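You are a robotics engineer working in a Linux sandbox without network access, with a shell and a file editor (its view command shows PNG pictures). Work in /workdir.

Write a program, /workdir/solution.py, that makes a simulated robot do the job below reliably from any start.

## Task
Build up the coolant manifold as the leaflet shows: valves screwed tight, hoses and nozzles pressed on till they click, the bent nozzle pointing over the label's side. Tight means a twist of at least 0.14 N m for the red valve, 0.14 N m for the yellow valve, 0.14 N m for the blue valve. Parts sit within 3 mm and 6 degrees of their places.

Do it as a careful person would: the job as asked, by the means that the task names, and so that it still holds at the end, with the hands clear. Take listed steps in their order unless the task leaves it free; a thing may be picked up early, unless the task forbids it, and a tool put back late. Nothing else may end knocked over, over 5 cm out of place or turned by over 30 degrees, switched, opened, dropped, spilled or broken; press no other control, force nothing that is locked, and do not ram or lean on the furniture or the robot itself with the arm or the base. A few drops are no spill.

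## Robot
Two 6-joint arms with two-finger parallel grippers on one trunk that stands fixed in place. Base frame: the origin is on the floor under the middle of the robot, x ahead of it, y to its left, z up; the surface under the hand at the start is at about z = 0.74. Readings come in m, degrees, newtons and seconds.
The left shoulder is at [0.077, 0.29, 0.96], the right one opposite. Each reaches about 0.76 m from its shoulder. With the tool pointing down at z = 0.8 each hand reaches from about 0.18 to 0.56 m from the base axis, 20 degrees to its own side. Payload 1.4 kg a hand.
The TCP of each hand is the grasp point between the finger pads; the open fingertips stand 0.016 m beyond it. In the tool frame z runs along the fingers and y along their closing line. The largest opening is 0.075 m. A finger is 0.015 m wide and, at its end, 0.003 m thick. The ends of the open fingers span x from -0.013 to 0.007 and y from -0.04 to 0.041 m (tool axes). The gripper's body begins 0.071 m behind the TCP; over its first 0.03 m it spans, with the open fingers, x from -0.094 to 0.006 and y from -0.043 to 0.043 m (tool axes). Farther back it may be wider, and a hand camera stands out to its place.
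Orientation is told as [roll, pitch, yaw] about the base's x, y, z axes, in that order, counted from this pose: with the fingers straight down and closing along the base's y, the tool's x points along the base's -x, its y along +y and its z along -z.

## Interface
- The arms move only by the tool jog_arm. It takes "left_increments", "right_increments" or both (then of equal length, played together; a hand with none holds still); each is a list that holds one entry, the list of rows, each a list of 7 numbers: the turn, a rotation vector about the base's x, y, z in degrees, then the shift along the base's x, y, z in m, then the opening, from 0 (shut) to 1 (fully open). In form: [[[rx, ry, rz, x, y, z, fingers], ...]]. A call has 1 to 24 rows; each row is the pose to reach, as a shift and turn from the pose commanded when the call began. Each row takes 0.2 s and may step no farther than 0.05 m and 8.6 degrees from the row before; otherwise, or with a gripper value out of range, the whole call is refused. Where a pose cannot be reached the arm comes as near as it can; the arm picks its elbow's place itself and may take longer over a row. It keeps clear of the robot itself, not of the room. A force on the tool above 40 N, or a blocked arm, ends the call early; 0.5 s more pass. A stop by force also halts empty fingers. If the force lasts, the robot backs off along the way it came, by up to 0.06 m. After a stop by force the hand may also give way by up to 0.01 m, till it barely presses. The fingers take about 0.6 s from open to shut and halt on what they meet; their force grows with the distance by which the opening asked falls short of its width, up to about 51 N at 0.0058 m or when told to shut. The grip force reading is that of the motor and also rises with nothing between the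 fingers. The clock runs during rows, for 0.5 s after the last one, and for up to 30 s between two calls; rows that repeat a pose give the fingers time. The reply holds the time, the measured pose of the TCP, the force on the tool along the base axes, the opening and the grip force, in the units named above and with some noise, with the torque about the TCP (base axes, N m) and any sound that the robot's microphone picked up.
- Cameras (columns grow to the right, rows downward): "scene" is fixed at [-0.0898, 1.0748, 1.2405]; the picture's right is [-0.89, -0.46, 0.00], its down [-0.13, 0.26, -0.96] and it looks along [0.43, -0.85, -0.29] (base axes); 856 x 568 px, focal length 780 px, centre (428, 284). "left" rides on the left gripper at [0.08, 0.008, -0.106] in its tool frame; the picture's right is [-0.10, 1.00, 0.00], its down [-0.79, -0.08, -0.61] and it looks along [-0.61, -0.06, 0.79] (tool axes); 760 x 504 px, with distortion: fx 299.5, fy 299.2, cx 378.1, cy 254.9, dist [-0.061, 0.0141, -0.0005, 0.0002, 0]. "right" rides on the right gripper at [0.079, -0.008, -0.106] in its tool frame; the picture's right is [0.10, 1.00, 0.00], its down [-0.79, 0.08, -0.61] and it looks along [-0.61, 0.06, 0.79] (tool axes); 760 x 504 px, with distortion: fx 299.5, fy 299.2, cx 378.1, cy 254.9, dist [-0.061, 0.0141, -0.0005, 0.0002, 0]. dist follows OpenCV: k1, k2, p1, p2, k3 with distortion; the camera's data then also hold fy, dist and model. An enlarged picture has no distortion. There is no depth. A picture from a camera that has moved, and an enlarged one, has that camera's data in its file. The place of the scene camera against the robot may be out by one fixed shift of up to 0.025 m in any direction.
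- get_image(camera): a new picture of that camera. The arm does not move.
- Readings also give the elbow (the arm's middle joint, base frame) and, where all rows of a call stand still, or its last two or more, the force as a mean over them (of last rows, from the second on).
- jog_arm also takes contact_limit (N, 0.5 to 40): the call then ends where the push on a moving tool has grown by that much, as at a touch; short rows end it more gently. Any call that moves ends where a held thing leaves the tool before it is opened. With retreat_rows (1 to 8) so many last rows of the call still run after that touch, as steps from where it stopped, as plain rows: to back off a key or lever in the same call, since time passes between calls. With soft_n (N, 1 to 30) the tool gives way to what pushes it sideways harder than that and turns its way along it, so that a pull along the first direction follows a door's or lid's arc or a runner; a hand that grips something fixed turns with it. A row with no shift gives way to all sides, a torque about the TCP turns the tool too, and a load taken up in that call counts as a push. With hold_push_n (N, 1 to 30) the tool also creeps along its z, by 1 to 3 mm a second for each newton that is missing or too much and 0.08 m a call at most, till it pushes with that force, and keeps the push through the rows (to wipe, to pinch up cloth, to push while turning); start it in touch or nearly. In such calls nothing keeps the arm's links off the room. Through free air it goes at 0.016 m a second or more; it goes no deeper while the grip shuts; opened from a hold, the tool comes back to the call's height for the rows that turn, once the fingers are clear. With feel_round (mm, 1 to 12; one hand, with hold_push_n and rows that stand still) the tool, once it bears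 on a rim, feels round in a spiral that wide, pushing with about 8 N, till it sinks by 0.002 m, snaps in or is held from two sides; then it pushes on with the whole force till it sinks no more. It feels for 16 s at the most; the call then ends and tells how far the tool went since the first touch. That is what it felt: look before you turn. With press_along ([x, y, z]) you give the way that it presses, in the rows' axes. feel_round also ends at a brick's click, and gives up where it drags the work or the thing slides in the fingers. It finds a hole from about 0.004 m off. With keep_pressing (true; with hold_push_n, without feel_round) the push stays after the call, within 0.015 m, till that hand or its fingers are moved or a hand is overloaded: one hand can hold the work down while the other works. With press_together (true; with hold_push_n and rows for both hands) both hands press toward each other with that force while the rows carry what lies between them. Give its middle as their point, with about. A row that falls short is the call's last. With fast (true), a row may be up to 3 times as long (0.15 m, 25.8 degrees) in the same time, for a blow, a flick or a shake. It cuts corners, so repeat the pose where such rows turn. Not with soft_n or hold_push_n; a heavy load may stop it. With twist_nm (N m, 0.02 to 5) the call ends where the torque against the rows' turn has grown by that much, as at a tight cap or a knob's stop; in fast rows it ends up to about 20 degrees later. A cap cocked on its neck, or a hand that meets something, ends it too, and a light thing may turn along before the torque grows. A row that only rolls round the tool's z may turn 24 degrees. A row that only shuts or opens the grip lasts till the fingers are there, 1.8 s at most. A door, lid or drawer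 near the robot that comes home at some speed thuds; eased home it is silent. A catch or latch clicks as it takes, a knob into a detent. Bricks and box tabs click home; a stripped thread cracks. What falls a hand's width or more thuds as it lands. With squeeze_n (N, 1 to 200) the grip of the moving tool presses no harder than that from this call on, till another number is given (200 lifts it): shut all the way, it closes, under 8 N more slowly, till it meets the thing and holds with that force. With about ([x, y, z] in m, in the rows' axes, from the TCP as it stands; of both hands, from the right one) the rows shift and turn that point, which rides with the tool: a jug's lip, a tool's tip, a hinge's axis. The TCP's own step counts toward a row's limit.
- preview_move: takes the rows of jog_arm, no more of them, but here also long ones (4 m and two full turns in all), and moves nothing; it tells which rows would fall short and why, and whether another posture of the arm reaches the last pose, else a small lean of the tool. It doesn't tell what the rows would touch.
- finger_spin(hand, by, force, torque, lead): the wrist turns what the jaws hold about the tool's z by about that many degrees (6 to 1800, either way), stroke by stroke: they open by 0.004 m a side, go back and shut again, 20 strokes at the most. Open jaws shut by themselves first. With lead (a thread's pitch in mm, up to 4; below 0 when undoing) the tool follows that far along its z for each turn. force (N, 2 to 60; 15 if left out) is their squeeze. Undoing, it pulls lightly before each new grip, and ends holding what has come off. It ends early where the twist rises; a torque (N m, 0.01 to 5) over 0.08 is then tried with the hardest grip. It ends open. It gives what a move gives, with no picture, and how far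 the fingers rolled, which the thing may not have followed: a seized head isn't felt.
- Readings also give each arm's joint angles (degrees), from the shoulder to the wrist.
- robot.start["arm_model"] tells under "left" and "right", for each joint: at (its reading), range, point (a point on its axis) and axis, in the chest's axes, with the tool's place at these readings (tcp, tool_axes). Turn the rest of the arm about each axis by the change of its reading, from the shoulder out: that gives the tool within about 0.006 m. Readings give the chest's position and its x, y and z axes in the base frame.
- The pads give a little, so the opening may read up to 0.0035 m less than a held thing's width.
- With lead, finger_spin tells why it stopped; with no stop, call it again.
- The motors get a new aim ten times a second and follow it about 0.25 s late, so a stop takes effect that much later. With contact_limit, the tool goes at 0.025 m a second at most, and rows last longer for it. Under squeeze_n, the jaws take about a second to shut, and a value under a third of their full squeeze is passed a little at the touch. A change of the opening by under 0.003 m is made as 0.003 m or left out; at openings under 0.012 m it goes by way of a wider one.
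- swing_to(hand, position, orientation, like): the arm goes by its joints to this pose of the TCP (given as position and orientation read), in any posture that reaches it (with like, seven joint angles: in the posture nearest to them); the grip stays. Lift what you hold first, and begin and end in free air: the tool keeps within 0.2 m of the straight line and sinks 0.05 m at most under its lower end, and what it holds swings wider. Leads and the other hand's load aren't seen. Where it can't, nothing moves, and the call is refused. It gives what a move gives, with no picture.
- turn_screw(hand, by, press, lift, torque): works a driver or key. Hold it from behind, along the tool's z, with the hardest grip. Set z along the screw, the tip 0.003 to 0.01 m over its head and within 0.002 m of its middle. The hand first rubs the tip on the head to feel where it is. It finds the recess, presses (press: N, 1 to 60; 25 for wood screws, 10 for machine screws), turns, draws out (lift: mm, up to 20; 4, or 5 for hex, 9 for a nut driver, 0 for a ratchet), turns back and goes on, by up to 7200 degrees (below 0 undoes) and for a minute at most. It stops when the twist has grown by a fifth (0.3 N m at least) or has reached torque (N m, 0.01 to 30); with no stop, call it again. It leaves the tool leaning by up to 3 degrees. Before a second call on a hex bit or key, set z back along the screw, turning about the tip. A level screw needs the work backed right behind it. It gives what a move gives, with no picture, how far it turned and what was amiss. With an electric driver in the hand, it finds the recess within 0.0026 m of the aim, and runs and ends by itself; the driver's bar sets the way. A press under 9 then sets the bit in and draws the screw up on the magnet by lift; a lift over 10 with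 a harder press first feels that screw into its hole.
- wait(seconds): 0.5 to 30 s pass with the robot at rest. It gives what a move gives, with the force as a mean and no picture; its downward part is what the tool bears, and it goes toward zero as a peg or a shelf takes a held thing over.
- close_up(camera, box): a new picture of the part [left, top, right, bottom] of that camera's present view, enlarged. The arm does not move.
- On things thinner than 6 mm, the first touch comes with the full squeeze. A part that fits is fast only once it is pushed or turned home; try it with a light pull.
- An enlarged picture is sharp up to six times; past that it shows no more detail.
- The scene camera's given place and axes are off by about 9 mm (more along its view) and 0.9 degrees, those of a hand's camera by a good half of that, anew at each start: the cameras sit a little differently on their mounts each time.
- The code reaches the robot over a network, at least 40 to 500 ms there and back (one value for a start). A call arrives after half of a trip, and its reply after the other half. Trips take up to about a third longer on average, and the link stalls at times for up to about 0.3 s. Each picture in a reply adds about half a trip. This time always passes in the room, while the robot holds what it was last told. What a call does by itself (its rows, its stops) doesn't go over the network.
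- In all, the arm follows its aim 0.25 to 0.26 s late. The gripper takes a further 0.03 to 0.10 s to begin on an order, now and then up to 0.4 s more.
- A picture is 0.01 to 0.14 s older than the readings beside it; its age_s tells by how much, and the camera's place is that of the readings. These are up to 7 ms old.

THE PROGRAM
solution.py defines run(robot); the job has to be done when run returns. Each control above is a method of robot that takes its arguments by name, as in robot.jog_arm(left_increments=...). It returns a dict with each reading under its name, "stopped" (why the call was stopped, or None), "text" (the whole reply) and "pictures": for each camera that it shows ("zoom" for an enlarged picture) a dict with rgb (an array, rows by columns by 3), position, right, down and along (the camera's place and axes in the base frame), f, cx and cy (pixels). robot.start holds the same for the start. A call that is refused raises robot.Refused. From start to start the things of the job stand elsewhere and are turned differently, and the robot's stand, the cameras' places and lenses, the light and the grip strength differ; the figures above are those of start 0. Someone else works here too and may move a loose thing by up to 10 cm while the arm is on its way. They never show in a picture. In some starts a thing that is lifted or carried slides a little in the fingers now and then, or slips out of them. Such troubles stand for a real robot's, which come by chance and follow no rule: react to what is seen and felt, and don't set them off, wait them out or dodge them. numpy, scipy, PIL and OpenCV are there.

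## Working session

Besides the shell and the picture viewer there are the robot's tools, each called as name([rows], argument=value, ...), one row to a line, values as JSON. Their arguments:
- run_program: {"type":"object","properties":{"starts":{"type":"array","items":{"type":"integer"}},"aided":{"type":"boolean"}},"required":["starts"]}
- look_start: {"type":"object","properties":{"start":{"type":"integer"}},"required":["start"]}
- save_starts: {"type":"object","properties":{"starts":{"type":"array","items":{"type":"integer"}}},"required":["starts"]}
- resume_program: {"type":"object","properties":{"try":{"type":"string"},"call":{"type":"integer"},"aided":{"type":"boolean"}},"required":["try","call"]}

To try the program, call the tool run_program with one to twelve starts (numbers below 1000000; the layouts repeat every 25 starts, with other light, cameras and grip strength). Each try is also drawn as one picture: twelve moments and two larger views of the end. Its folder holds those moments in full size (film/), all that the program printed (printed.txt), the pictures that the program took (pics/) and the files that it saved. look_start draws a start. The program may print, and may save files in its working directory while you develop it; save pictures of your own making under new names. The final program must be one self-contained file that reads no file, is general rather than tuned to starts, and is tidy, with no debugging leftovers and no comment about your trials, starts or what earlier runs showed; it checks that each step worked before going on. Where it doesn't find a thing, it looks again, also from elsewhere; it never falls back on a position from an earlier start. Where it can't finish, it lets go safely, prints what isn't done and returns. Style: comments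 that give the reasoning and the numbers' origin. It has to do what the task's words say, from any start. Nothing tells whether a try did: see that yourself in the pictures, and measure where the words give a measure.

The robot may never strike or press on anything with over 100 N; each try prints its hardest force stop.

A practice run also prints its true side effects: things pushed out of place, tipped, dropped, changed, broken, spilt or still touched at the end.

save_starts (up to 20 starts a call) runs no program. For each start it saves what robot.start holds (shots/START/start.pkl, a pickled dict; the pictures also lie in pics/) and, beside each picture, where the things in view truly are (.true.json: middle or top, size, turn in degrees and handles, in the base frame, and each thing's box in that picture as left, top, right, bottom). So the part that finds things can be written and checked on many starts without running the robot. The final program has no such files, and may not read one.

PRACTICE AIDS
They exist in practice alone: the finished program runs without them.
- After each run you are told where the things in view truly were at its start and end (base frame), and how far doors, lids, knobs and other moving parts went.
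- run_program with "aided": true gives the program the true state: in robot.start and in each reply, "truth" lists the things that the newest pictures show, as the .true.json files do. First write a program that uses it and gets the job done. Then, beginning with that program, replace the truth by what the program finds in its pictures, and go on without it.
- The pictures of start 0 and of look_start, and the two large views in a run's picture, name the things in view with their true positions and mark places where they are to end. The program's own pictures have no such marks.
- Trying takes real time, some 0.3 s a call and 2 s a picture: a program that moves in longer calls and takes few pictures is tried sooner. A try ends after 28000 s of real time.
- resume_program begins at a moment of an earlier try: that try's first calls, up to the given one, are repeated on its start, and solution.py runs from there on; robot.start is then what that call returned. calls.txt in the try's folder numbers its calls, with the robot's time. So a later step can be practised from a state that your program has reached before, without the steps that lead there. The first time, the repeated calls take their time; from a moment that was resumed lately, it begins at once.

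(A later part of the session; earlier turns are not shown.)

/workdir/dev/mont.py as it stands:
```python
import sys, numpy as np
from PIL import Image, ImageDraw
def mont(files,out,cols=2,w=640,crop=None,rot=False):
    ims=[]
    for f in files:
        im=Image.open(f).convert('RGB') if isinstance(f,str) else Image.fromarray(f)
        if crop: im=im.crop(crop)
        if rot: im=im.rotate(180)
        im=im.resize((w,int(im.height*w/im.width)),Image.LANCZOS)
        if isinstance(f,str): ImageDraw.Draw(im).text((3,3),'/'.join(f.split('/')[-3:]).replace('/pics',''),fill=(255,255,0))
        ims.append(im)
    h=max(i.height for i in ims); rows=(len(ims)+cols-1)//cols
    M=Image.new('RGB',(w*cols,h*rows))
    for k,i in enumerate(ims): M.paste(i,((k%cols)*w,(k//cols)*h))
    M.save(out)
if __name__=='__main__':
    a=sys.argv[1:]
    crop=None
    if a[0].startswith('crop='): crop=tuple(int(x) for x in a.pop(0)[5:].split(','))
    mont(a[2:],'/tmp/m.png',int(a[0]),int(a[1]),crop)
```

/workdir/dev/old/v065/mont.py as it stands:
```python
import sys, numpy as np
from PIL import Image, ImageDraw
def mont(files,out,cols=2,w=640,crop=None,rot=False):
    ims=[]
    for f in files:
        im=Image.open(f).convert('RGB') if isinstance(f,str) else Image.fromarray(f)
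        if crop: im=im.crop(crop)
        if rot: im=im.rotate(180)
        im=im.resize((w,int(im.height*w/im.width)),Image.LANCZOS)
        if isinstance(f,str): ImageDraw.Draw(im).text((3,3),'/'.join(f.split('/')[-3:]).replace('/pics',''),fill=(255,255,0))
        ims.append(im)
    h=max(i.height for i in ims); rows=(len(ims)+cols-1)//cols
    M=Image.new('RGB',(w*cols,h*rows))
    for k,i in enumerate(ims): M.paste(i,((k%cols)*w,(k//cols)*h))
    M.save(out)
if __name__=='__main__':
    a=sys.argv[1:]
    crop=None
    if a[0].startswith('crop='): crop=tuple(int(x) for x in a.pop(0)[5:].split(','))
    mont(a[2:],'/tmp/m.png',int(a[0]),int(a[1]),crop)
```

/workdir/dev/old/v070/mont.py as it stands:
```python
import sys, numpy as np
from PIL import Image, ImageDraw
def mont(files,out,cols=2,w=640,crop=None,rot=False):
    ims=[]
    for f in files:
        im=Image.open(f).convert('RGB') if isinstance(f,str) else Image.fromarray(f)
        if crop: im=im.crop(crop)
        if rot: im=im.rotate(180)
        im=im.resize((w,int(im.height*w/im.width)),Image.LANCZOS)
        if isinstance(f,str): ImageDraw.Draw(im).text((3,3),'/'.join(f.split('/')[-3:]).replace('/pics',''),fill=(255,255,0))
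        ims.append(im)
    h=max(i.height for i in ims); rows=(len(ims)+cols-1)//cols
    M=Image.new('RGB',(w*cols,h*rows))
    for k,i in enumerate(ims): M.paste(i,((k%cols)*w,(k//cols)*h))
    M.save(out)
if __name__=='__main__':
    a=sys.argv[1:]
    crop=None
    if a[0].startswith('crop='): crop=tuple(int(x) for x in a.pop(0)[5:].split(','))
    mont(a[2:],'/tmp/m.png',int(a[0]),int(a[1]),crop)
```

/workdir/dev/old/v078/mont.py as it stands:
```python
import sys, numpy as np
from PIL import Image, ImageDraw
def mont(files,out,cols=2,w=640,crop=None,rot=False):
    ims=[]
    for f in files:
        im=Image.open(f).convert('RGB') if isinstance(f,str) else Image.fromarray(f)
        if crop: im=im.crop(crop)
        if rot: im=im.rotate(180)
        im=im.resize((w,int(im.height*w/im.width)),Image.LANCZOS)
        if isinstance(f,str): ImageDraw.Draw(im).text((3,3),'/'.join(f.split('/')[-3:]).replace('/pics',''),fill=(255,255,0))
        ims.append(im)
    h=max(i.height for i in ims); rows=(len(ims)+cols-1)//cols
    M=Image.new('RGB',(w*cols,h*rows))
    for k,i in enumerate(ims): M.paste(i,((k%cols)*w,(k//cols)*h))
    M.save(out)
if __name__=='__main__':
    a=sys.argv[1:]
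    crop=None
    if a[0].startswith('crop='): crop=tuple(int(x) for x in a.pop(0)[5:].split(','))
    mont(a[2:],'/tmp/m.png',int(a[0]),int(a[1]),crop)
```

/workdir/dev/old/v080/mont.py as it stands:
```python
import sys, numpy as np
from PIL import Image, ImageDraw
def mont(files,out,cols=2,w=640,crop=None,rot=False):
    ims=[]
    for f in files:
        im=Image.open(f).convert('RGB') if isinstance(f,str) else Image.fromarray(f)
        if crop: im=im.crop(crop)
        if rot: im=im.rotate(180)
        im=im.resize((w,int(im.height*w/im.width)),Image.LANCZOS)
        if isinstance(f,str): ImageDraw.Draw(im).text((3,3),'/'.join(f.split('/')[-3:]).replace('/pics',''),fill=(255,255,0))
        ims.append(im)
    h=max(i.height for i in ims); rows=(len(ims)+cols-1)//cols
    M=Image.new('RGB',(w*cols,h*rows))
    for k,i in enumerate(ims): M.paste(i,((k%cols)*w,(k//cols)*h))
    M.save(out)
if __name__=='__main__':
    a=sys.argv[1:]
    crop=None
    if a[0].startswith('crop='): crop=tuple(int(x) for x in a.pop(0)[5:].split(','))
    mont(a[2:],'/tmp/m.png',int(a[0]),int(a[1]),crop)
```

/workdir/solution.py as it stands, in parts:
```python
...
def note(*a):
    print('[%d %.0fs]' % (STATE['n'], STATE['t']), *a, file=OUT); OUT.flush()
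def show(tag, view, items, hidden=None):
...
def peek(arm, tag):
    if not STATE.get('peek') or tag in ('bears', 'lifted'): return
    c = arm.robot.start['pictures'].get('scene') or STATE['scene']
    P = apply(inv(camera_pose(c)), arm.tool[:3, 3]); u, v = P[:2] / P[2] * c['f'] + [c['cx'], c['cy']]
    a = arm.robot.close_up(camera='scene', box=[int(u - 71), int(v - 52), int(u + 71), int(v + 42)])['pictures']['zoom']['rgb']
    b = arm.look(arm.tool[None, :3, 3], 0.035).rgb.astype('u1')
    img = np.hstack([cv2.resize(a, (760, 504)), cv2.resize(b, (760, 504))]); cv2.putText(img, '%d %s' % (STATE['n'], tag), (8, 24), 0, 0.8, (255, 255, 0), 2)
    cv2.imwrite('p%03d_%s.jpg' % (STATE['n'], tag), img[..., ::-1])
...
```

run_program(starts=[0])

```text
start 0: the program ran to its end; ended at 41 s after 76 calls; force stops 0; side effects: none; picture: runs/081_start0/film.png
truly, at the start (base frame, m): red valve middle [0.535, 0.257, 0.753], turned -179.0 degrees; long jointed hose middle [0.586, -0.301, 0.798], turned -105.0 degrees; jet nozzle middle [0.587, 0.022, 0.748], turned -7.0 degrees; yellow valve middle [0.597, 0.369, 0.753], turned -52.0 degrees; short jointed hose middle [0.407, -0.34, 0.751], turned -60.0 degrees; fan nozzle middle [0.288, -0.251, 0.749], turned -90.0 degrees; blue valve middle [0.565, 0.169, 0.753], turned 63.0 degrees; medium jointed hose middle [0.43, -0.017, 0.751], turned -55.0 degrees; bent nozzle middle [0.586, -0.052, 0.749], turned 165.0 degrees; valve block middle [0.47, 0.33, 0.748], turned -90.0 degrees; hose board middle [0.602, -0.243, 0.751], turned -105.0 degrees
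truly, at the end (base frame, m): red valve middle [0.535, 0.257, 0.753], turned -179.0 degrees; long jointed hose middle [0.586, -0.301, 0.798], turned -105.0 degrees; jet nozzle middle [0.587, 0.022, 0.748], turned -7.0 degrees; yellow valve middle [0.597, 0.369, 0.753], turned -52.0 degrees; short jointed hose middle [0.407, -0.34, 0.751], turned -60.0 degrees; fan nozzle middle [0.288, -0.251, 0.749], turned -90.0 degrees; blue valve middle [0.565, 0.169, 0.753], turned 63.0 degrees; medium jointed hose middle [0.43, -0.017, 0.751], turned -55.0 degrees; bent nozzle middle [0.586, -0.052, 0.749], turned 165.0 degrees; scrap tray middle [0.46, 0.56, 0.754], turned -90.0 degrees; valve block middle [0.47, 0.33, 0.748], turned -90.0 degrees; cone head middle [0.44, 0.72, 0.784], turned -90.0 degrees; hose board middle [0.602, -0.243, 0.751], turned -105.0 degrees
```

```bash
cd /workdir/runs/081_start0; cut -d' ' -f3- out.txt | cut -d' ' -f5- | cut -c1-110 | sed 's/[0-9.]\+/N/g' | sort | uniq -c | sort -rn | head; grep -v -i "all .* rows\|every row\|no row" out.txt | cut -c1-330 | head -20; cd /workdir/dev; python3 final.py
```

```text
     69 every row is in reach
      1 left hand would fall short: row N, N, N, N (row N: joint N at its end (N is at the shoulder); short by N m
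      1 left hand would fall short: row N, N, N (row N: joint N at its end (N is at the shoulder); short by N m and
      1 left hand would fall short: row N, N, N (row N: joint N at its end (N is at the shoulder); short by N m an
[4 8s] 077_start1101 blue valve left left hand would fall short: row 5, 6, 7 (row 5: joint 6 at its end (1 is at the shoulder); short by 0.051 m and 111.0 degrees; another posture of the arm reaches the last pose)
[4 8s] 078_start1207 yellow valve left left hand would fall short: row 5, 6, 7 (row 5: joint 6 at its end (1 is at the shoulder); short by 0.05 m and 118.0 degrees; another posture of the arm reaches the last pose)
[4 8s] 078_start1216 blue valve left left hand would fall short: row 5, 6, 7, 8 (row 5: joint 6 at its end (1 is at the shoulder); short by 0.037 m and 105.0 degrees; another posture of the arm reaches the last pose)
2782 lines 151303 bytes
undefined set()
```

```bash
cd /workdir/dev; mkdir -p old/v082; cp *.py old/v082/; cp /workdir/solution.py old/v082/solution_final.py; grep -c "note(\|show(\|peek(" /workdir/solution.py
```

```text
0
```

run_program(starts=[1401,1403,1404,1408,1410,1414,1417,1421])

```text
start 1401: the program ran to its end; ended at 1196 s after 662 calls; force stops 0; side effects: none; picture: runs/082_start1401/film.png
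truly, at the start (base frame, m): red valve middle [0.38, -0.048, 0.753], turned -149.0 degrees; long jointed hose middle [0.586, -0.424, 0.798], turned -97.0 degrees; jet nozzle middle [0.378, -0.147, 0.748], turned 92.0 degrees; yellow valve middle [0.616, 0.014, 0.753], turned 125.0 degrees; short jointed hose middle [0.555, -0.273, 0.755], turned -130.0 degrees; fan nozzle middle [0.39, -0.329, 0.749], turned -64.0 degrees; blue valve middle [0.437, 0.022, 0.753], turned -101.0 degrees; medium jointed hose middle [0.604, -0.204, 0.751], turned 153.0 degrees; bent nozzle middle [0.681, -0.457, 0.749], turned 130.0 degrees; valve block middle [0.52, 0.18, 0.748], turned -90.0 degrees; hose board middle [0.593, -0.365, 0.751], turned -97.0 degrees
truly, at the end (base frame, m): red valve middle [0.53, -0.005, 0.804], turned 176.0 degrees; long jointed hose middle [0.53, -0.005, 0.868], turned -70.0 degrees; jet nozzle middle [0.53, -0.005, 0.924], turned 139.0 degrees; yellow valve middle [0.53, -0.08, 0.804], turned 143.0 degrees; short jointed hose middle [0.53, -0.08, 0.852], turned -138.0 degrees; fan nozzle middle [0.53, -0.08, 0.891], turned 91.0 degrees; blue valve middle [0.53, -0.155, 0.804], turned 141.0 degrees; medium jointed hose middle [0.53, -0.155, 0.86], turned -175.0 degrees; bent nozzle middle [0.525, -0.155, 0.905], turned -90.0 degrees; scrap tray middle [0.51, 0.41, 0.754], turned -90.0 degrees; hose board middle [0.592, -0.365, 0.751], turned -98.0 degrees; valve block middle [0.52, 0.18, 0.748], turned -90.0 degrees
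All nine parts are fitted and checked.

start 1403: the program ran to its end; ended at 1158 s after 642 calls; force stops 0; side effects: none; picture: runs/082_start1403/film.png
truly, at the start (base frame, m): red valve middle [0.386, 0.175, 0.753], turned 60.0 degrees; long jointed hose middle [0.593, -0.269, 0.798], turned -65.0 degrees; jet nozzle middle [0.573, -0.078, 0.748], turned 150.0 degrees; yellow valve middle [0.329, 0.341, 0.753], turned -130.0 degrees; short jointed hose middle [0.426, -0.325, 0.751], turned 59.0 degrees; fan nozzle middle [0.545, 0.035, 0.749], turned -101.0 degrees; blue valve middle [0.541, 0.398, 0.753], turned -77.0 degrees; medium jointed hose middle [0.413, -0.005, 0.751], turned -130.0 degrees; bent nozzle middle [0.34, 0.089, 0.749], turned 79.0 degrees; valve block middle [0.47, 0.33, 0.748], turned -90.0 degrees; hose board middle [0.567, -0.215, 0.751], turned -65.0 degrees
truly, at the end (base frame, m): red valve middle [0.48, 0.145, 0.804], turned 161.0 degrees; long jointed hose middle [0.48, 0.145, 0.868], turned -28.0 degrees; jet nozzle middle [0.48, 0.145, 0.924], turned -118.0 degrees; yellow valve middle [0.48, 0.07, 0.804], turned -60.0 degrees; short jointed hose middle [0.48, 0.07, 0.852], turned -122.0 degrees; fan nozzle middle [0.48, 0.07, 0.891], turned 90.0 degrees; blue valve middle [0.48, -0.005, 0.804], turned 114.0 degrees; medium jointed hose middle [0.48, -0.005, 0.86], turned 113.0 degrees; bent nozzle middle [0.474, -0.005, 0.905], turned -89.0 degrees; scrap tray middle [0.46, 0.56, 0.754], turned -90.0 degrees; valve block middle [0.47, 0.33, 0.748], turned -90.0 degrees
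All nine parts are fitted and checked.

start 1404: the program ran to its end; ended at 1260 s after 673 calls; force stops 0; side effects: none; picture: runs/082_start1404/film.png
truly, at the start (base frame, m): red valve middle [0.62, -0.205, 0.753], turned -20.0 degrees; long jointed hose middle [0.638, -0.405, 0.798], turned -91.0 degrees; jet nozzle middle [0.538, -0.293, 0.748], turned -85.0 degrees; yellow valve middle [0.577, 0.006, 0.753], turned -149.0 degrees; short jointed hose middle [0.449, -0.011, 0.751], turned -62.0 degrees; fan nozzle middle [0.511, -0.489, 0.749], turned -26.0 degrees; blue valve middle [0.36, 0.171, 0.753], turned 141.0 degrees; medium jointed hose middle [0.683, -0.375, 0.76], turned 44.0 degrees; bent nozzle middle [0.462, -0.133, 0.749], turned 104.0 degrees; valve block middle [0.52, 0.18, 0.748], turned -90.0 degrees; hose board middle [0.639, -0.345, 0.751], turned -91.0 degrees
truly, at the end (base frame, m): red valve middle [0.53, -0.005, 0.804], turned -138.0 degrees; long jointed hose middle [0.53, -0.005, 0.868], turned -49.0 degrees; jet nozzle middle [0.53, -0.005, 0.924], turned -155.0 degrees; yellow valve middle [0.53, -0.08, 0.804], turned 120.0 degrees; short jointed hose middle [0.53, -0.08, 0.852], turned -143.0 degrees; fan nozzle middle [0.53, -0.08, 0.891], turned 90.0 degrees; blue valve middle [0.53, -0.155, 0.804], turned 177.0 degrees; medium jointed hose middle [0.53, -0.155, 0.86], turned -158.0 degrees; bent nozzle middle [0.525, -0.155, 0.905], turned -90.0 degrees; scrap tray middle [0.51, 0.41, 0.754], turned -90.0 degrees; valve block middle [0.52, 0.18, 0.748], turned -90.0 degrees
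All nine parts are fitted and checked.

start 1408: the program ran to its end; ended at 1860 s after 755 calls; force stops 0; side effects: none; picture: runs/082_start1408/film.png
truly, at the start (base frame, m): red valve middle [0.585, 0.248, 0.753], turned -75.0 degrees; long jointed hose middle [0.558, -0.319, 0.798], turned -90.0 degrees; jet nozzle middle [0.374, -0.038, 0.748], turned 118.0 degrees; yellow valve middle [0.536, -0.035, 0.753], turned -119.0 degrees; short jointed hose middle [0.648, -0.366, 0.751], turned -121.0 degrees; fan nozzle middle [0.596, -0.124, 0.749], turned 51.0 degrees; blue valve middle [0.521, 0.086, 0.753], turned 134.0 degrees; medium jointed hose middle [0.45, -0.436, 0.751], turned 143.0 degrees; bent nozzle middle [0.407, -0.272, 0.749], turned -174.0 degrees; valve block middle [0.47, 0.23, 0.748], turned -90.0 degrees
truly, at the end (base frame, m): red valve middle [0.48, 0.045, 0.804], turned -91.0 degrees; long jointed hose middle [0.48, 0.045, 0.868], turned -72.0 degrees; jet nozzle middle [0.374, -0.038, 0.748], turned 118.0 degrees; yellow valve middle [0.48, -0.03, 0.804], turned 136.0 degrees; fan nozzle middle [0.322, -0.197, 0.749], turned -165.0 degrees; blue valve middle [0.48, -0.105, 0.804], turned 133.0 degrees; medium jointed hose middle [0.45, -0.436, 0.751], turned 143.0 degrees; bent nozzle middle [0.407, -0.272, 0.749], turned -174.0 degrees; scrap tray middle [0.46, 0.46, 0.754], turned -90.0 degrees; cone head middle [0.445, 0.629, 0.784], turned -82.0 degrees; valve block middle [0.47, 0.23, 0.748], turned -90.0 degrees; hose board middle [0.557, -0.259, 0.751], turned -90.0 degrees
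Trying again: the red valve is not in the fingers.
Trying again: the red valve is not in the fingers.
Trying again: the long hose is not in the fingers.
Trying again: the long hose is not where it was.
Trying again: the long hose is not where it was.
Trying again: the long hose lies otherwise than it seemed to.
Trying again: the short hose is not in the fingers.
Trying again: the short hose is not where it was.
Trying again: the short hose is not where it was.
Trying again: the short hose is not where it was.
Trying again: no hand can get at the short hose.
Trying again: the short hose is not where it was.
Trying again: the fingers missed the short hose.
Trying again: the short hose is not where it was.
Trying again: the short hose is not where it was.
Trying again: the short hose is not in the fingers.
Trying again: the short hose is not where it was.
Trying again: no hand can get at the short hose.
Trying again: the short hose is not where it was.
Trying again: the short hose is not where it was.
Trying again: the short hose is not where it was.
The work ends early: the short hose could not be fitted.
Not done: the short hose, the medium hose, the jet nozzle, the fan nozzle, the bent nozzle.

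start 1410: the program ran to its end; ended at 1301 s after 686 calls; force stops 1, the hardest at 40 N; side effects: none; picture: runs/082_start1410/film.png
truly, at the start (base frame, m): red valve middle [0.542, 0.148, 0.753], turned -55.0 degrees; long jointed hose middle [0.573, -0.403, 0.798], turned -83.0 degrees; jet nozzle middle [0.753, -0.213, 0.748], turned -150.0 degrees; yellow valve middle [0.527, -0.073, 0.753], turned 153.0 degrees; short jointed hose middle [0.406, 0.047, 0.751], turned 137.0 degrees; fan nozzle middle [0.593, -0.161, 0.749], turned 79.0 degrees; blue valve middle [0.322, 0.047, 0.753], turned 116.0 degrees; medium jointed hose middle [0.443, -0.305, 0.751], turned 88.0 degrees; bent nozzle middle [0.571, -0.005, 0.749], turned -60.0 degrees; valve block middle [0.47, 0.23, 0.748], turned -90.0 degrees; hose board middle [0.565, -0.344, 0.751], turned -83.0 degrees
truly, at the end (base frame, m): red valve middle [0.48, 0.045, 0.804], turned 142.0 degrees; long jointed hose middle [0.48, 0.045, 0.868], turned 37.0 degrees; jet nozzle middle [0.48, 0.045, 0.924], turned -60.0 degrees; yellow valve middle [0.48, -0.03, 0.804], turned 139.0 degrees; short jointed hose middle [0.48, -0.03, 0.852], turned 165.0 degrees; fan nozzle middle [0.48, -0.03, 0.891], turned 90.0 degrees; blue valve middle [0.48, -0.105, 0.804], turned 162.0 degrees; medium jointed hose middle [0.48, -0.105, 0.86], turned -149.0 degrees; bent nozzle middle [0.474, -0.105, 0.905], turned -91.0 degrees; scrap tray middle [0.46, 0.46, 0.754], turned -90.0 degrees; cone head middle [0.44, 0.62, 0.784], turned -90.0 degrees; hose board middle [0.565, -0.344, 0.751], turned -83.0 degrees; valve block middle [0.47, 0.23, 0.748], turned -90.0 degrees; rusty bearing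 middle [0.54, 0.63, 0.746], turned -90.0 degrees
All nine parts are fitted and checked.

start 1414: the program ran to its end; ended at 1214 s after 647 calls; force stops 0; side effects: none; picture: runs/082_start1414/film.png
truly, at the start (base frame, m): red valve middle [0.536, 0.202, 0.753], turned -151.0 degrees; long jointed hose middle [0.568, -0.304, 0.798], turned -87.0 degrees; jet nozzle middle [0.376, -0.16, 0.748], turned -147.0 degrees; yellow valve middle [0.552, 0.097, 0.753], turned -14.0 degrees; short jointed hose middle [0.621, -0.069, 0.751], turned -9.0 degrees; fan nozzle middle [0.431, -0.015, 0.749], turned 169.0 degrees; blue valve middle [0.37, 0.15, 0.753], turned -78.0 degrees; medium jointed hose middle [0.556, -0.421, 0.751], turned -12.0 degrees; bent nozzle middle [0.497, -0.197, 0.749], turned 48.0 degrees; valve block middle [0.47, 0.23, 0.748], turned -90.0 degrees; hose board middle [0.565, -0.244, 0.751], turned -87.0 degrees
truly, at the end (base frame, m): red valve middle [0.48, 0.045, 0.804], turned 126.0 degrees; long jointed hose middle [0.48, 0.045, 0.868], turned -17.0 degrees; jet nozzle middle [0.48, 0.045, 0.924], turned -158.0 degrees; yellow valve middle [0.48, -0.03, 0.804], turned 129.0 degrees; short jointed hose middle [0.48, -0.03, 0.852], turned 36.0 degrees; fan nozzle middle [0.48, -0.03, 0.891], turned 90.0 degrees; blue valve middle [0.48, -0.105, 0.804], turned 136.0 degrees; medium jointed hose middle [0.48, -0.105, 0.86], turned -128.0 degrees; bent nozzle middle [0.475, -0.105, 0.905], turned -91.0 degrees; scrap tray middle [0.46, 0.46, 0.754], turned -90.0 degrees; valve block middle [0.47, 0.23, 0.748], turned -90.0 degrees; hose board middle [0.566, -0.244, 0.751], turned -87.0 degrees
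All nine parts are fitted and checked.

start 1417: the program ran to its end; ended at 1190 s after 683 calls; force stops 0; side effects: none; picture: runs/082_start1417/film.png
truly, at the start (base frame, m): red valve middle [0.582, -0.092, 0.753], turned 28.0 degrees; long jointed hose middle [0.575, -0.451, 0.798], turned -76.0 degrees; jet nozzle middle [0.675, -0.545, 0.748], turned -32.0 degrees; yellow valve middle [0.56, -0.198, 0.753], turned 65.0 degrees; short jointed hose middle [0.662, -0.286, 0.751], turned -45.0 degrees; fan nozzle middle [0.449, -0.324, 0.749], turned -2.0 degrees; blue valve middle [0.545, 0.154, 0.753], turned -40.0 degrees; medium jointed hose middle [0.494, -0.385, 0.755], turned 155.0 degrees; bent nozzle middle [0.296, -0.211, 0.749], turned 28.0 degrees; valve block middle [0.47, 0.13, 0.748], turned -90.0 degrees; hose board middle [0.561, -0.392, 0.751], turned -76.0 degrees; scrap tray middle [0.46, 0.36, 0.754], turned -90.0 degrees
truly, at the end (base frame, m): red valve middle [0.48, -0.055, 0.804], turned 171.0 degrees; long jointed hose middle [0.48, -0.055, 0.868], turned 20.0 degrees; jet nozzle middle [0.48, -0.055, 0.924], turned -138.0 degrees; yellow valve middle [0.48, -0.13, 0.804], turned -127.0 degrees; short jointed hose middle [0.48, -0.13, 0.852], turned -145.0 degrees; fan nozzle middle [0.48, -0.13, 0.891], turned 90.0 degrees; blue valve middle [0.48, -0.205, 0.804], turned 137.0 degrees; medium jointed hose middle [0.48, -0.205, 0.86], turned -159.0 degrees; bent nozzle middle [0.475, -0.205, 0.905], turned -91.0 degrees; cone head middle [0.44, 0.52, 0.784], turned -90.0 degrees; scrap tray middle [0.46, 0.36, 0.754], turned -90.0 degrees; rusty bearing middle [0.54, 0.53, 0.746], turned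 -90.0 degrees; hose board middle [0.562, -0.392, 0.751], turned -76.0 degrees; valve block middle [0.47, 0.13, 0.748], turned -90.0 degrees
All nine parts are fitted and checked.

start 1421: the program ran to its end; ended at 1594 s after 796 calls; force stops 0; side effects: none; picture: runs/082_start1421/film.png
truly, at the start (base frame, m): red valve middle [0.541, 0.204, 0.753], turned -146.0 degrees; long jointed hose middle [0.557, -0.405, 0.798], turned -92.0 degrees; jet nozzle middle [0.683, -0.26, 0.748], turned -132.0 degrees; yellow valve middle [0.557, -0.042, 0.753], turned 166.0 degrees; short jointed hose middle [0.57, 0.063, 0.751], turned -49.0 degrees; fan nozzle middle [0.58, -0.162, 0.749], turned -40.0 degrees; blue valve middle [0.413, 0.246, 0.753], turned -31.0 degrees; medium jointed hose middle [0.51, -0.239, 0.751], turned 90.0 degrees; bent nozzle middle [0.397, 0.052, 0.749], turned 19.0 degrees; valve block middle [0.47, 0.23, 0.748], turned -90.0 degrees; hose board middle [0.559, -0.345, 0.751], turned -92.0 degrees; scrap tray middle [0.46, 0.46, 0.754], turned -90.0 degrees
truly, at the end (base frame, m): red valve middle [0.48, 0.045, 0.804], turned 114.0 degrees; long jointed hose middle [0.48, 0.045, 0.868], turned -22.0 degrees; jet nozzle middle [0.48, 0.045, 0.924], turned -157.0 degrees; yellow valve middle [0.48, -0.03, 0.804], turned 109.0 degrees; short jointed hose middle [0.48, -0.03, 0.852], turned -161.0 degrees; fan nozzle middle [0.48, -0.03, 0.891], turned 90.0 degrees; blue valve middle [0.48, -0.105, 0.804], turned -42.0 degrees; medium jointed hose middle [0.48, -0.105, 0.86], turned -167.0 degrees; bent nozzle middle [0.475, -0.105, 0.905], turned -92.0 degrees; scrap tray middle [0.46, 0.46, 0.754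], turned -90.0 degrees; valve block middle [0.47, 0.23, 0.748], turned -90.0 degrees; hose board middle [0.558, -0.345, 0.751], turned -92.0 degrees
Trying again: the yellow valve is not in the fingers.
Trying again: the blue valve is not in the fingers.
Trying again: the bent nozzle is not in the fingers.
Trying again: the bent nozzle sits oddly in the fingers.
All nine parts are fitted and checked.
```

```bash
cd /workdir/runs/082_start1408; ls pics | grep zoom.png | tail -42 | tr '\n' ' '; python3 /workdir/dev/mont.py 6 320 $(ls pics/*zoom.png | tail -36)
```

```text
266_zoom.png 270_zoom.png 275_zoom.png 279_zoom.png 318_zoom.png 322_zoom.png 330_zoom.png 338_zoom.png 342_zoom.png 348_zoom.png 356_zoom.png 360_zoom.png 394_zoom.png 397_zoom.png 407_zoom.png 419_zoom.png 426_zoom.png 440_zoom.png 444_zoom.png 447_zoom.png 449_zoom.png 466_zoom.png 476_zoom.png 483_zoom.png 487_zoom.png 495_zoom.png 499_zoom.png 509_zoom.png 512_zoom.png 558_zoom.png 565_zoom.png 573_zoom.png 585_zoom.png 610_zoom.png 634_zoom.png 653_zoom.png 675_zoom.png 703_zoom.png 739_zoom.png 768_zoom.png 774_zoom.png 796_zoom.png 
```

View /tmp/m.png

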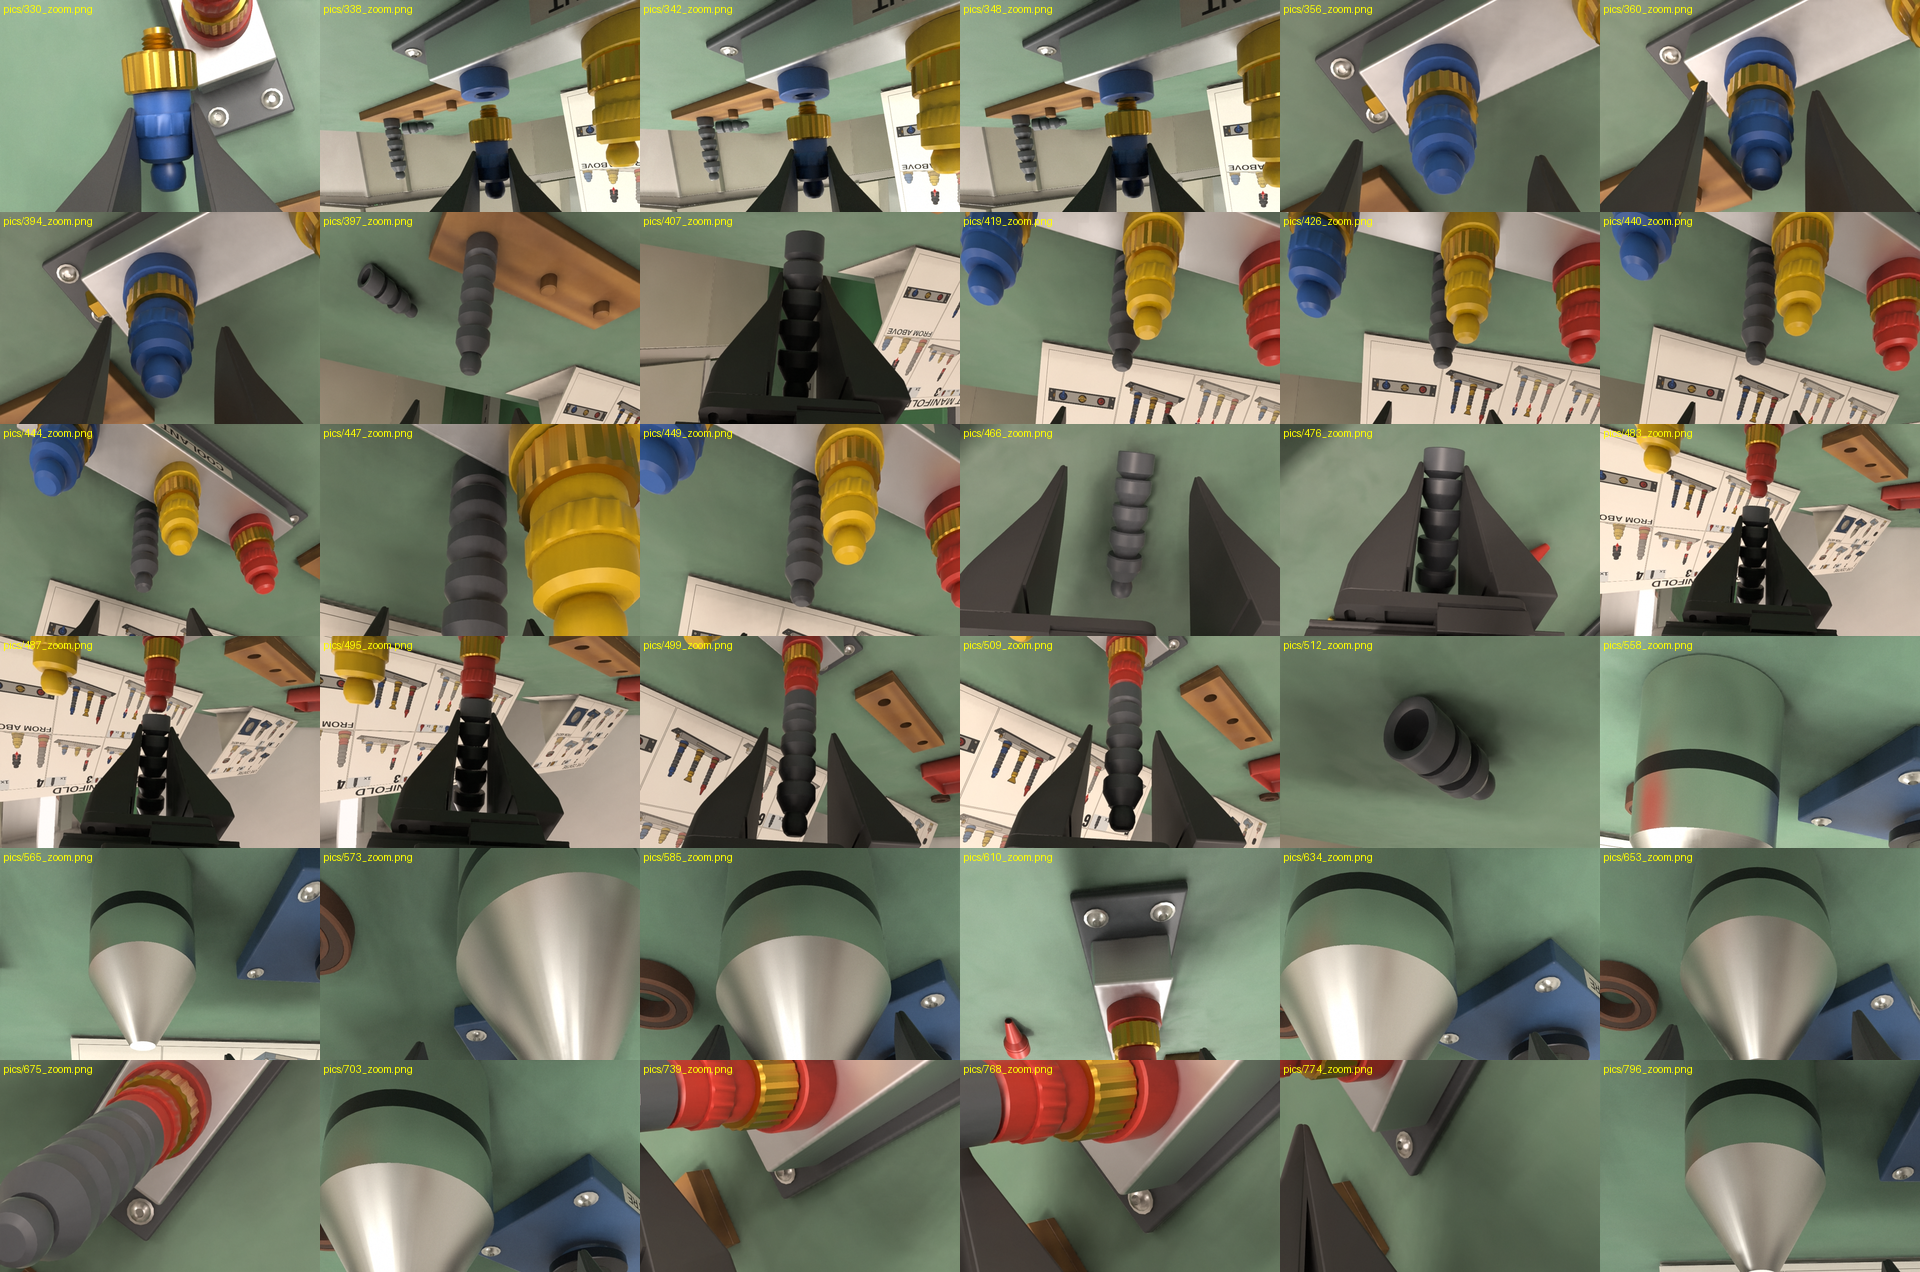

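View /workdir/runs/082_start1408/film.png

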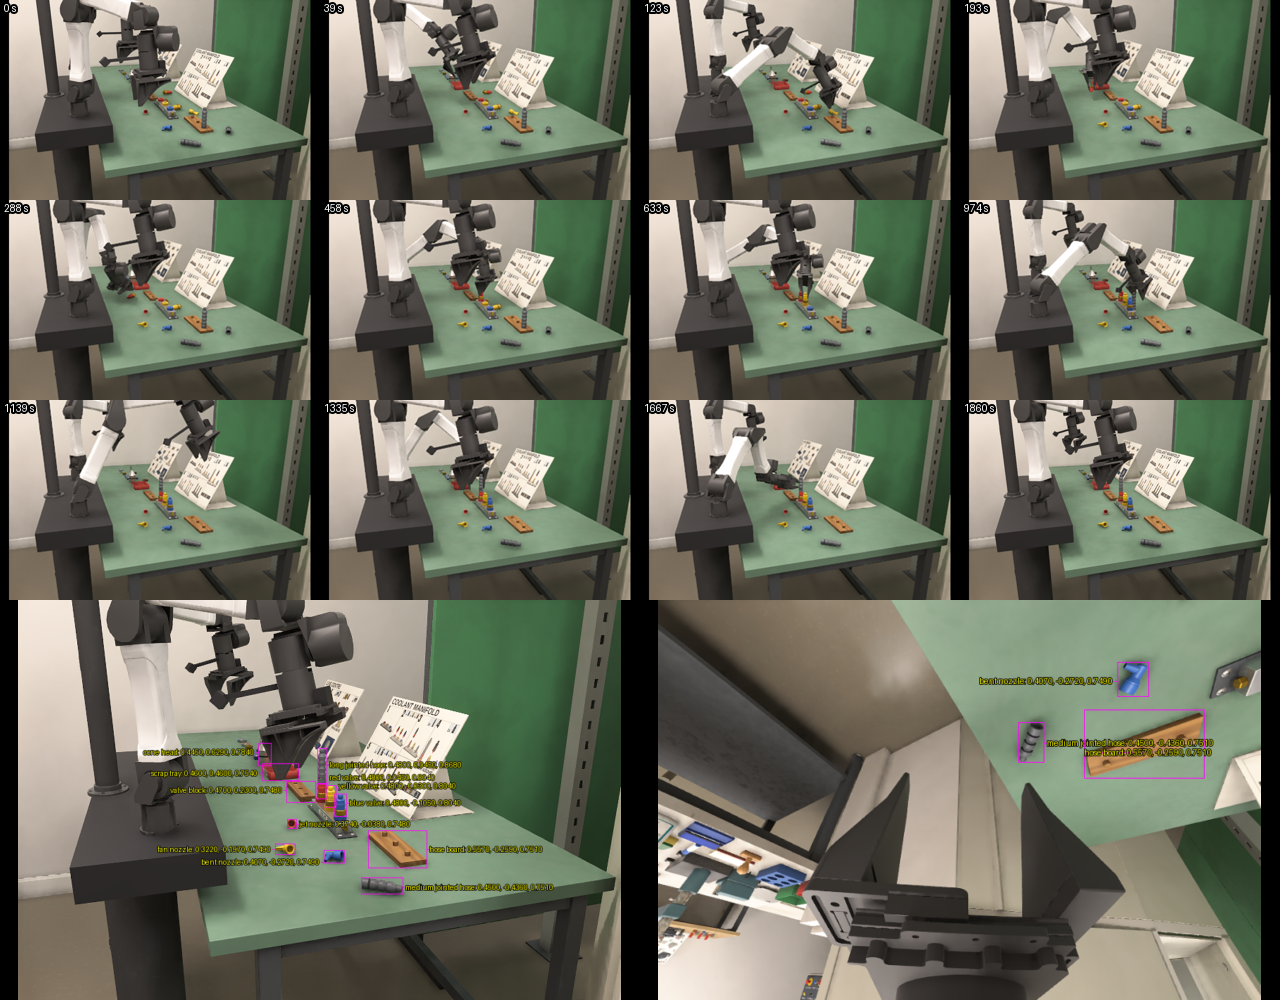

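```bash
cd /workdir/runs/082_start1408; ls pics/5[1-5]*_right.png; python3 /workdir/dev/mont.py 3 640 $(ls pics/5[1-5]*_right.png | head -6); sed -n '/^51[0-9] \|^49[0-9] \|^50[0-9] /p' calls.txt | tr '\n' ';'
```

```text
pics/525_right.png
pics/527_right.png
pics/529_right.png
pics/531_right.png
pics/536_right.png
pics/538_right.png
490 1154.5 s jog_arm;491 1154.9 s get_image;492 1158.3 s jog_arm;493 1158.6 s get_image;494 1161.8 s jog_arm;495 1162.2 s get_image;496 1168.3 s jog_arm;497 1169.4 s swing_to;498 1171.0 s jog_arm;499 1171.4 s get_image;500 1176.5 s jog_arm;501 1177.0 s get_image;502 1187.4 s jog_arm;503 1188.5 s swing_to;504 1190.3 s jog_arm;505 1191.4 s swing_to;506 1193.0 s jog_arm;507 1193.4 s close_up;508 1197.7 s jog_arm;509 1198.0 s get_image;510 1202.0 s jog_arm;511 1202.4 s get_image;512 1209.8 s jog_arm;513 1210.2 s close_up;514 1215.0 s jog_arm;515 1215.4 s get_image;516 1218.8 s jog_arm;517 1219.1 s get_image;518 1226.6 s jog_arm;519 1227.7 s swing_to;
```

View /tmp/m.png

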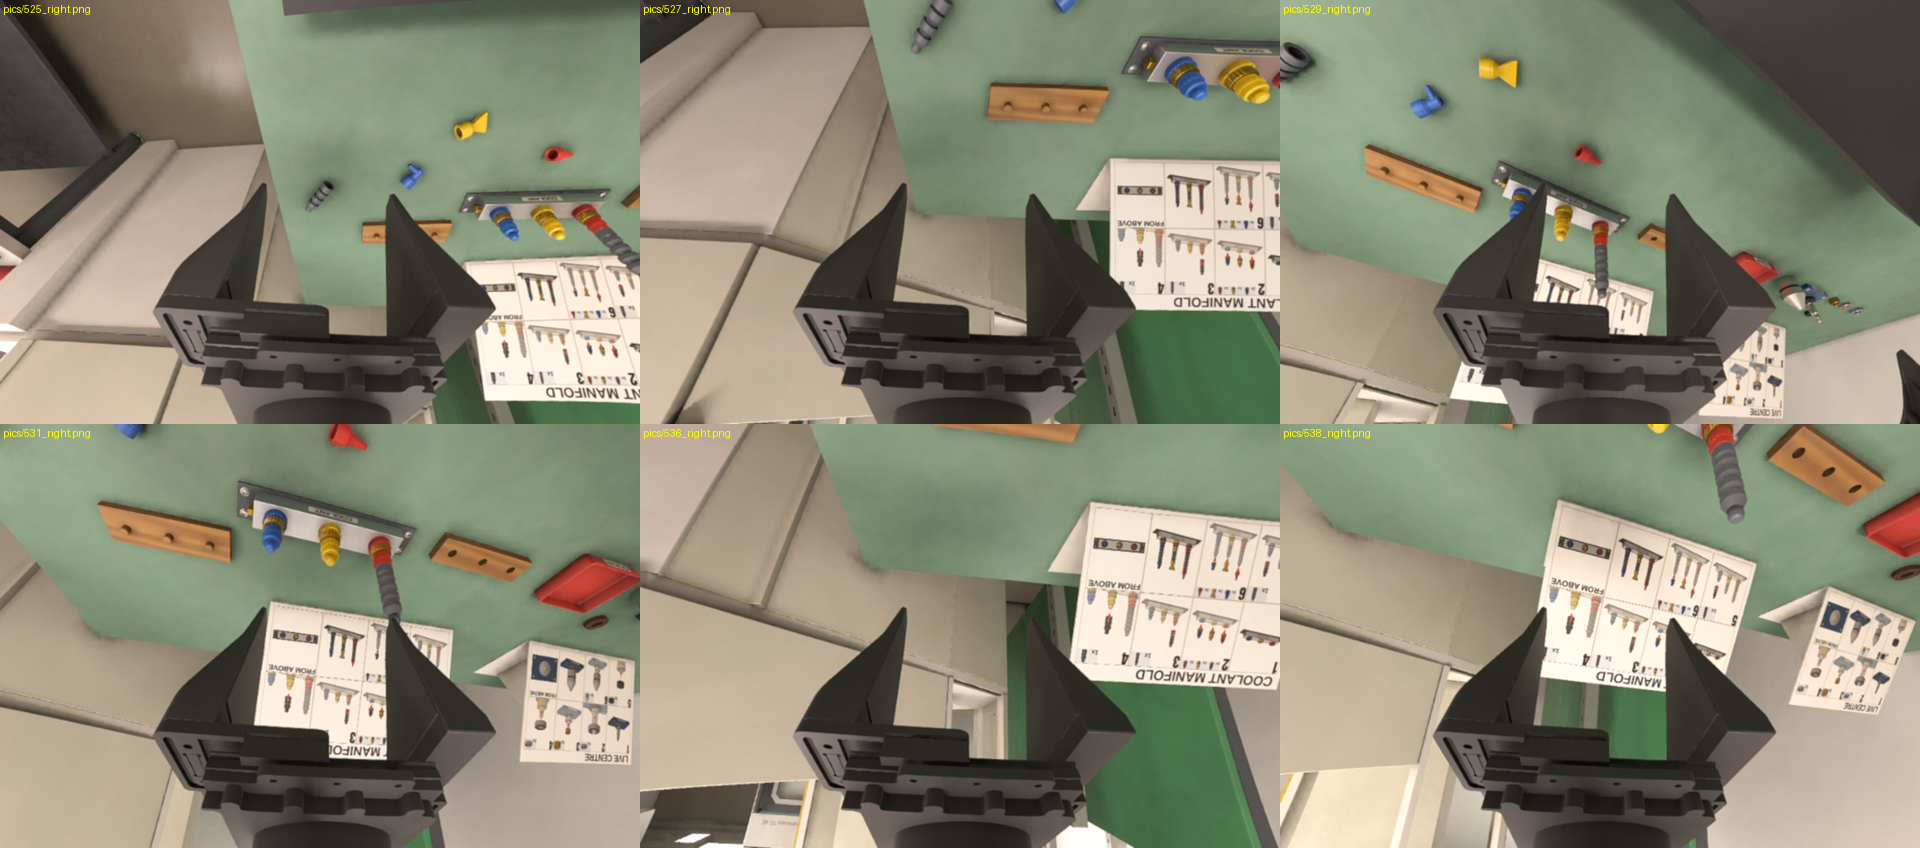

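```bash
cd /workdir; cmp solution.py dev/old/v082/solution_final.py && echo same; wc -l solution.py; python3 -m pyflakes solution.py 2>/dev/null | head; grep -n -i -E "truth|aided|trial|start [0-9]|open\(" solution.py | head -20
```

```text
same
2781 solution.py
```

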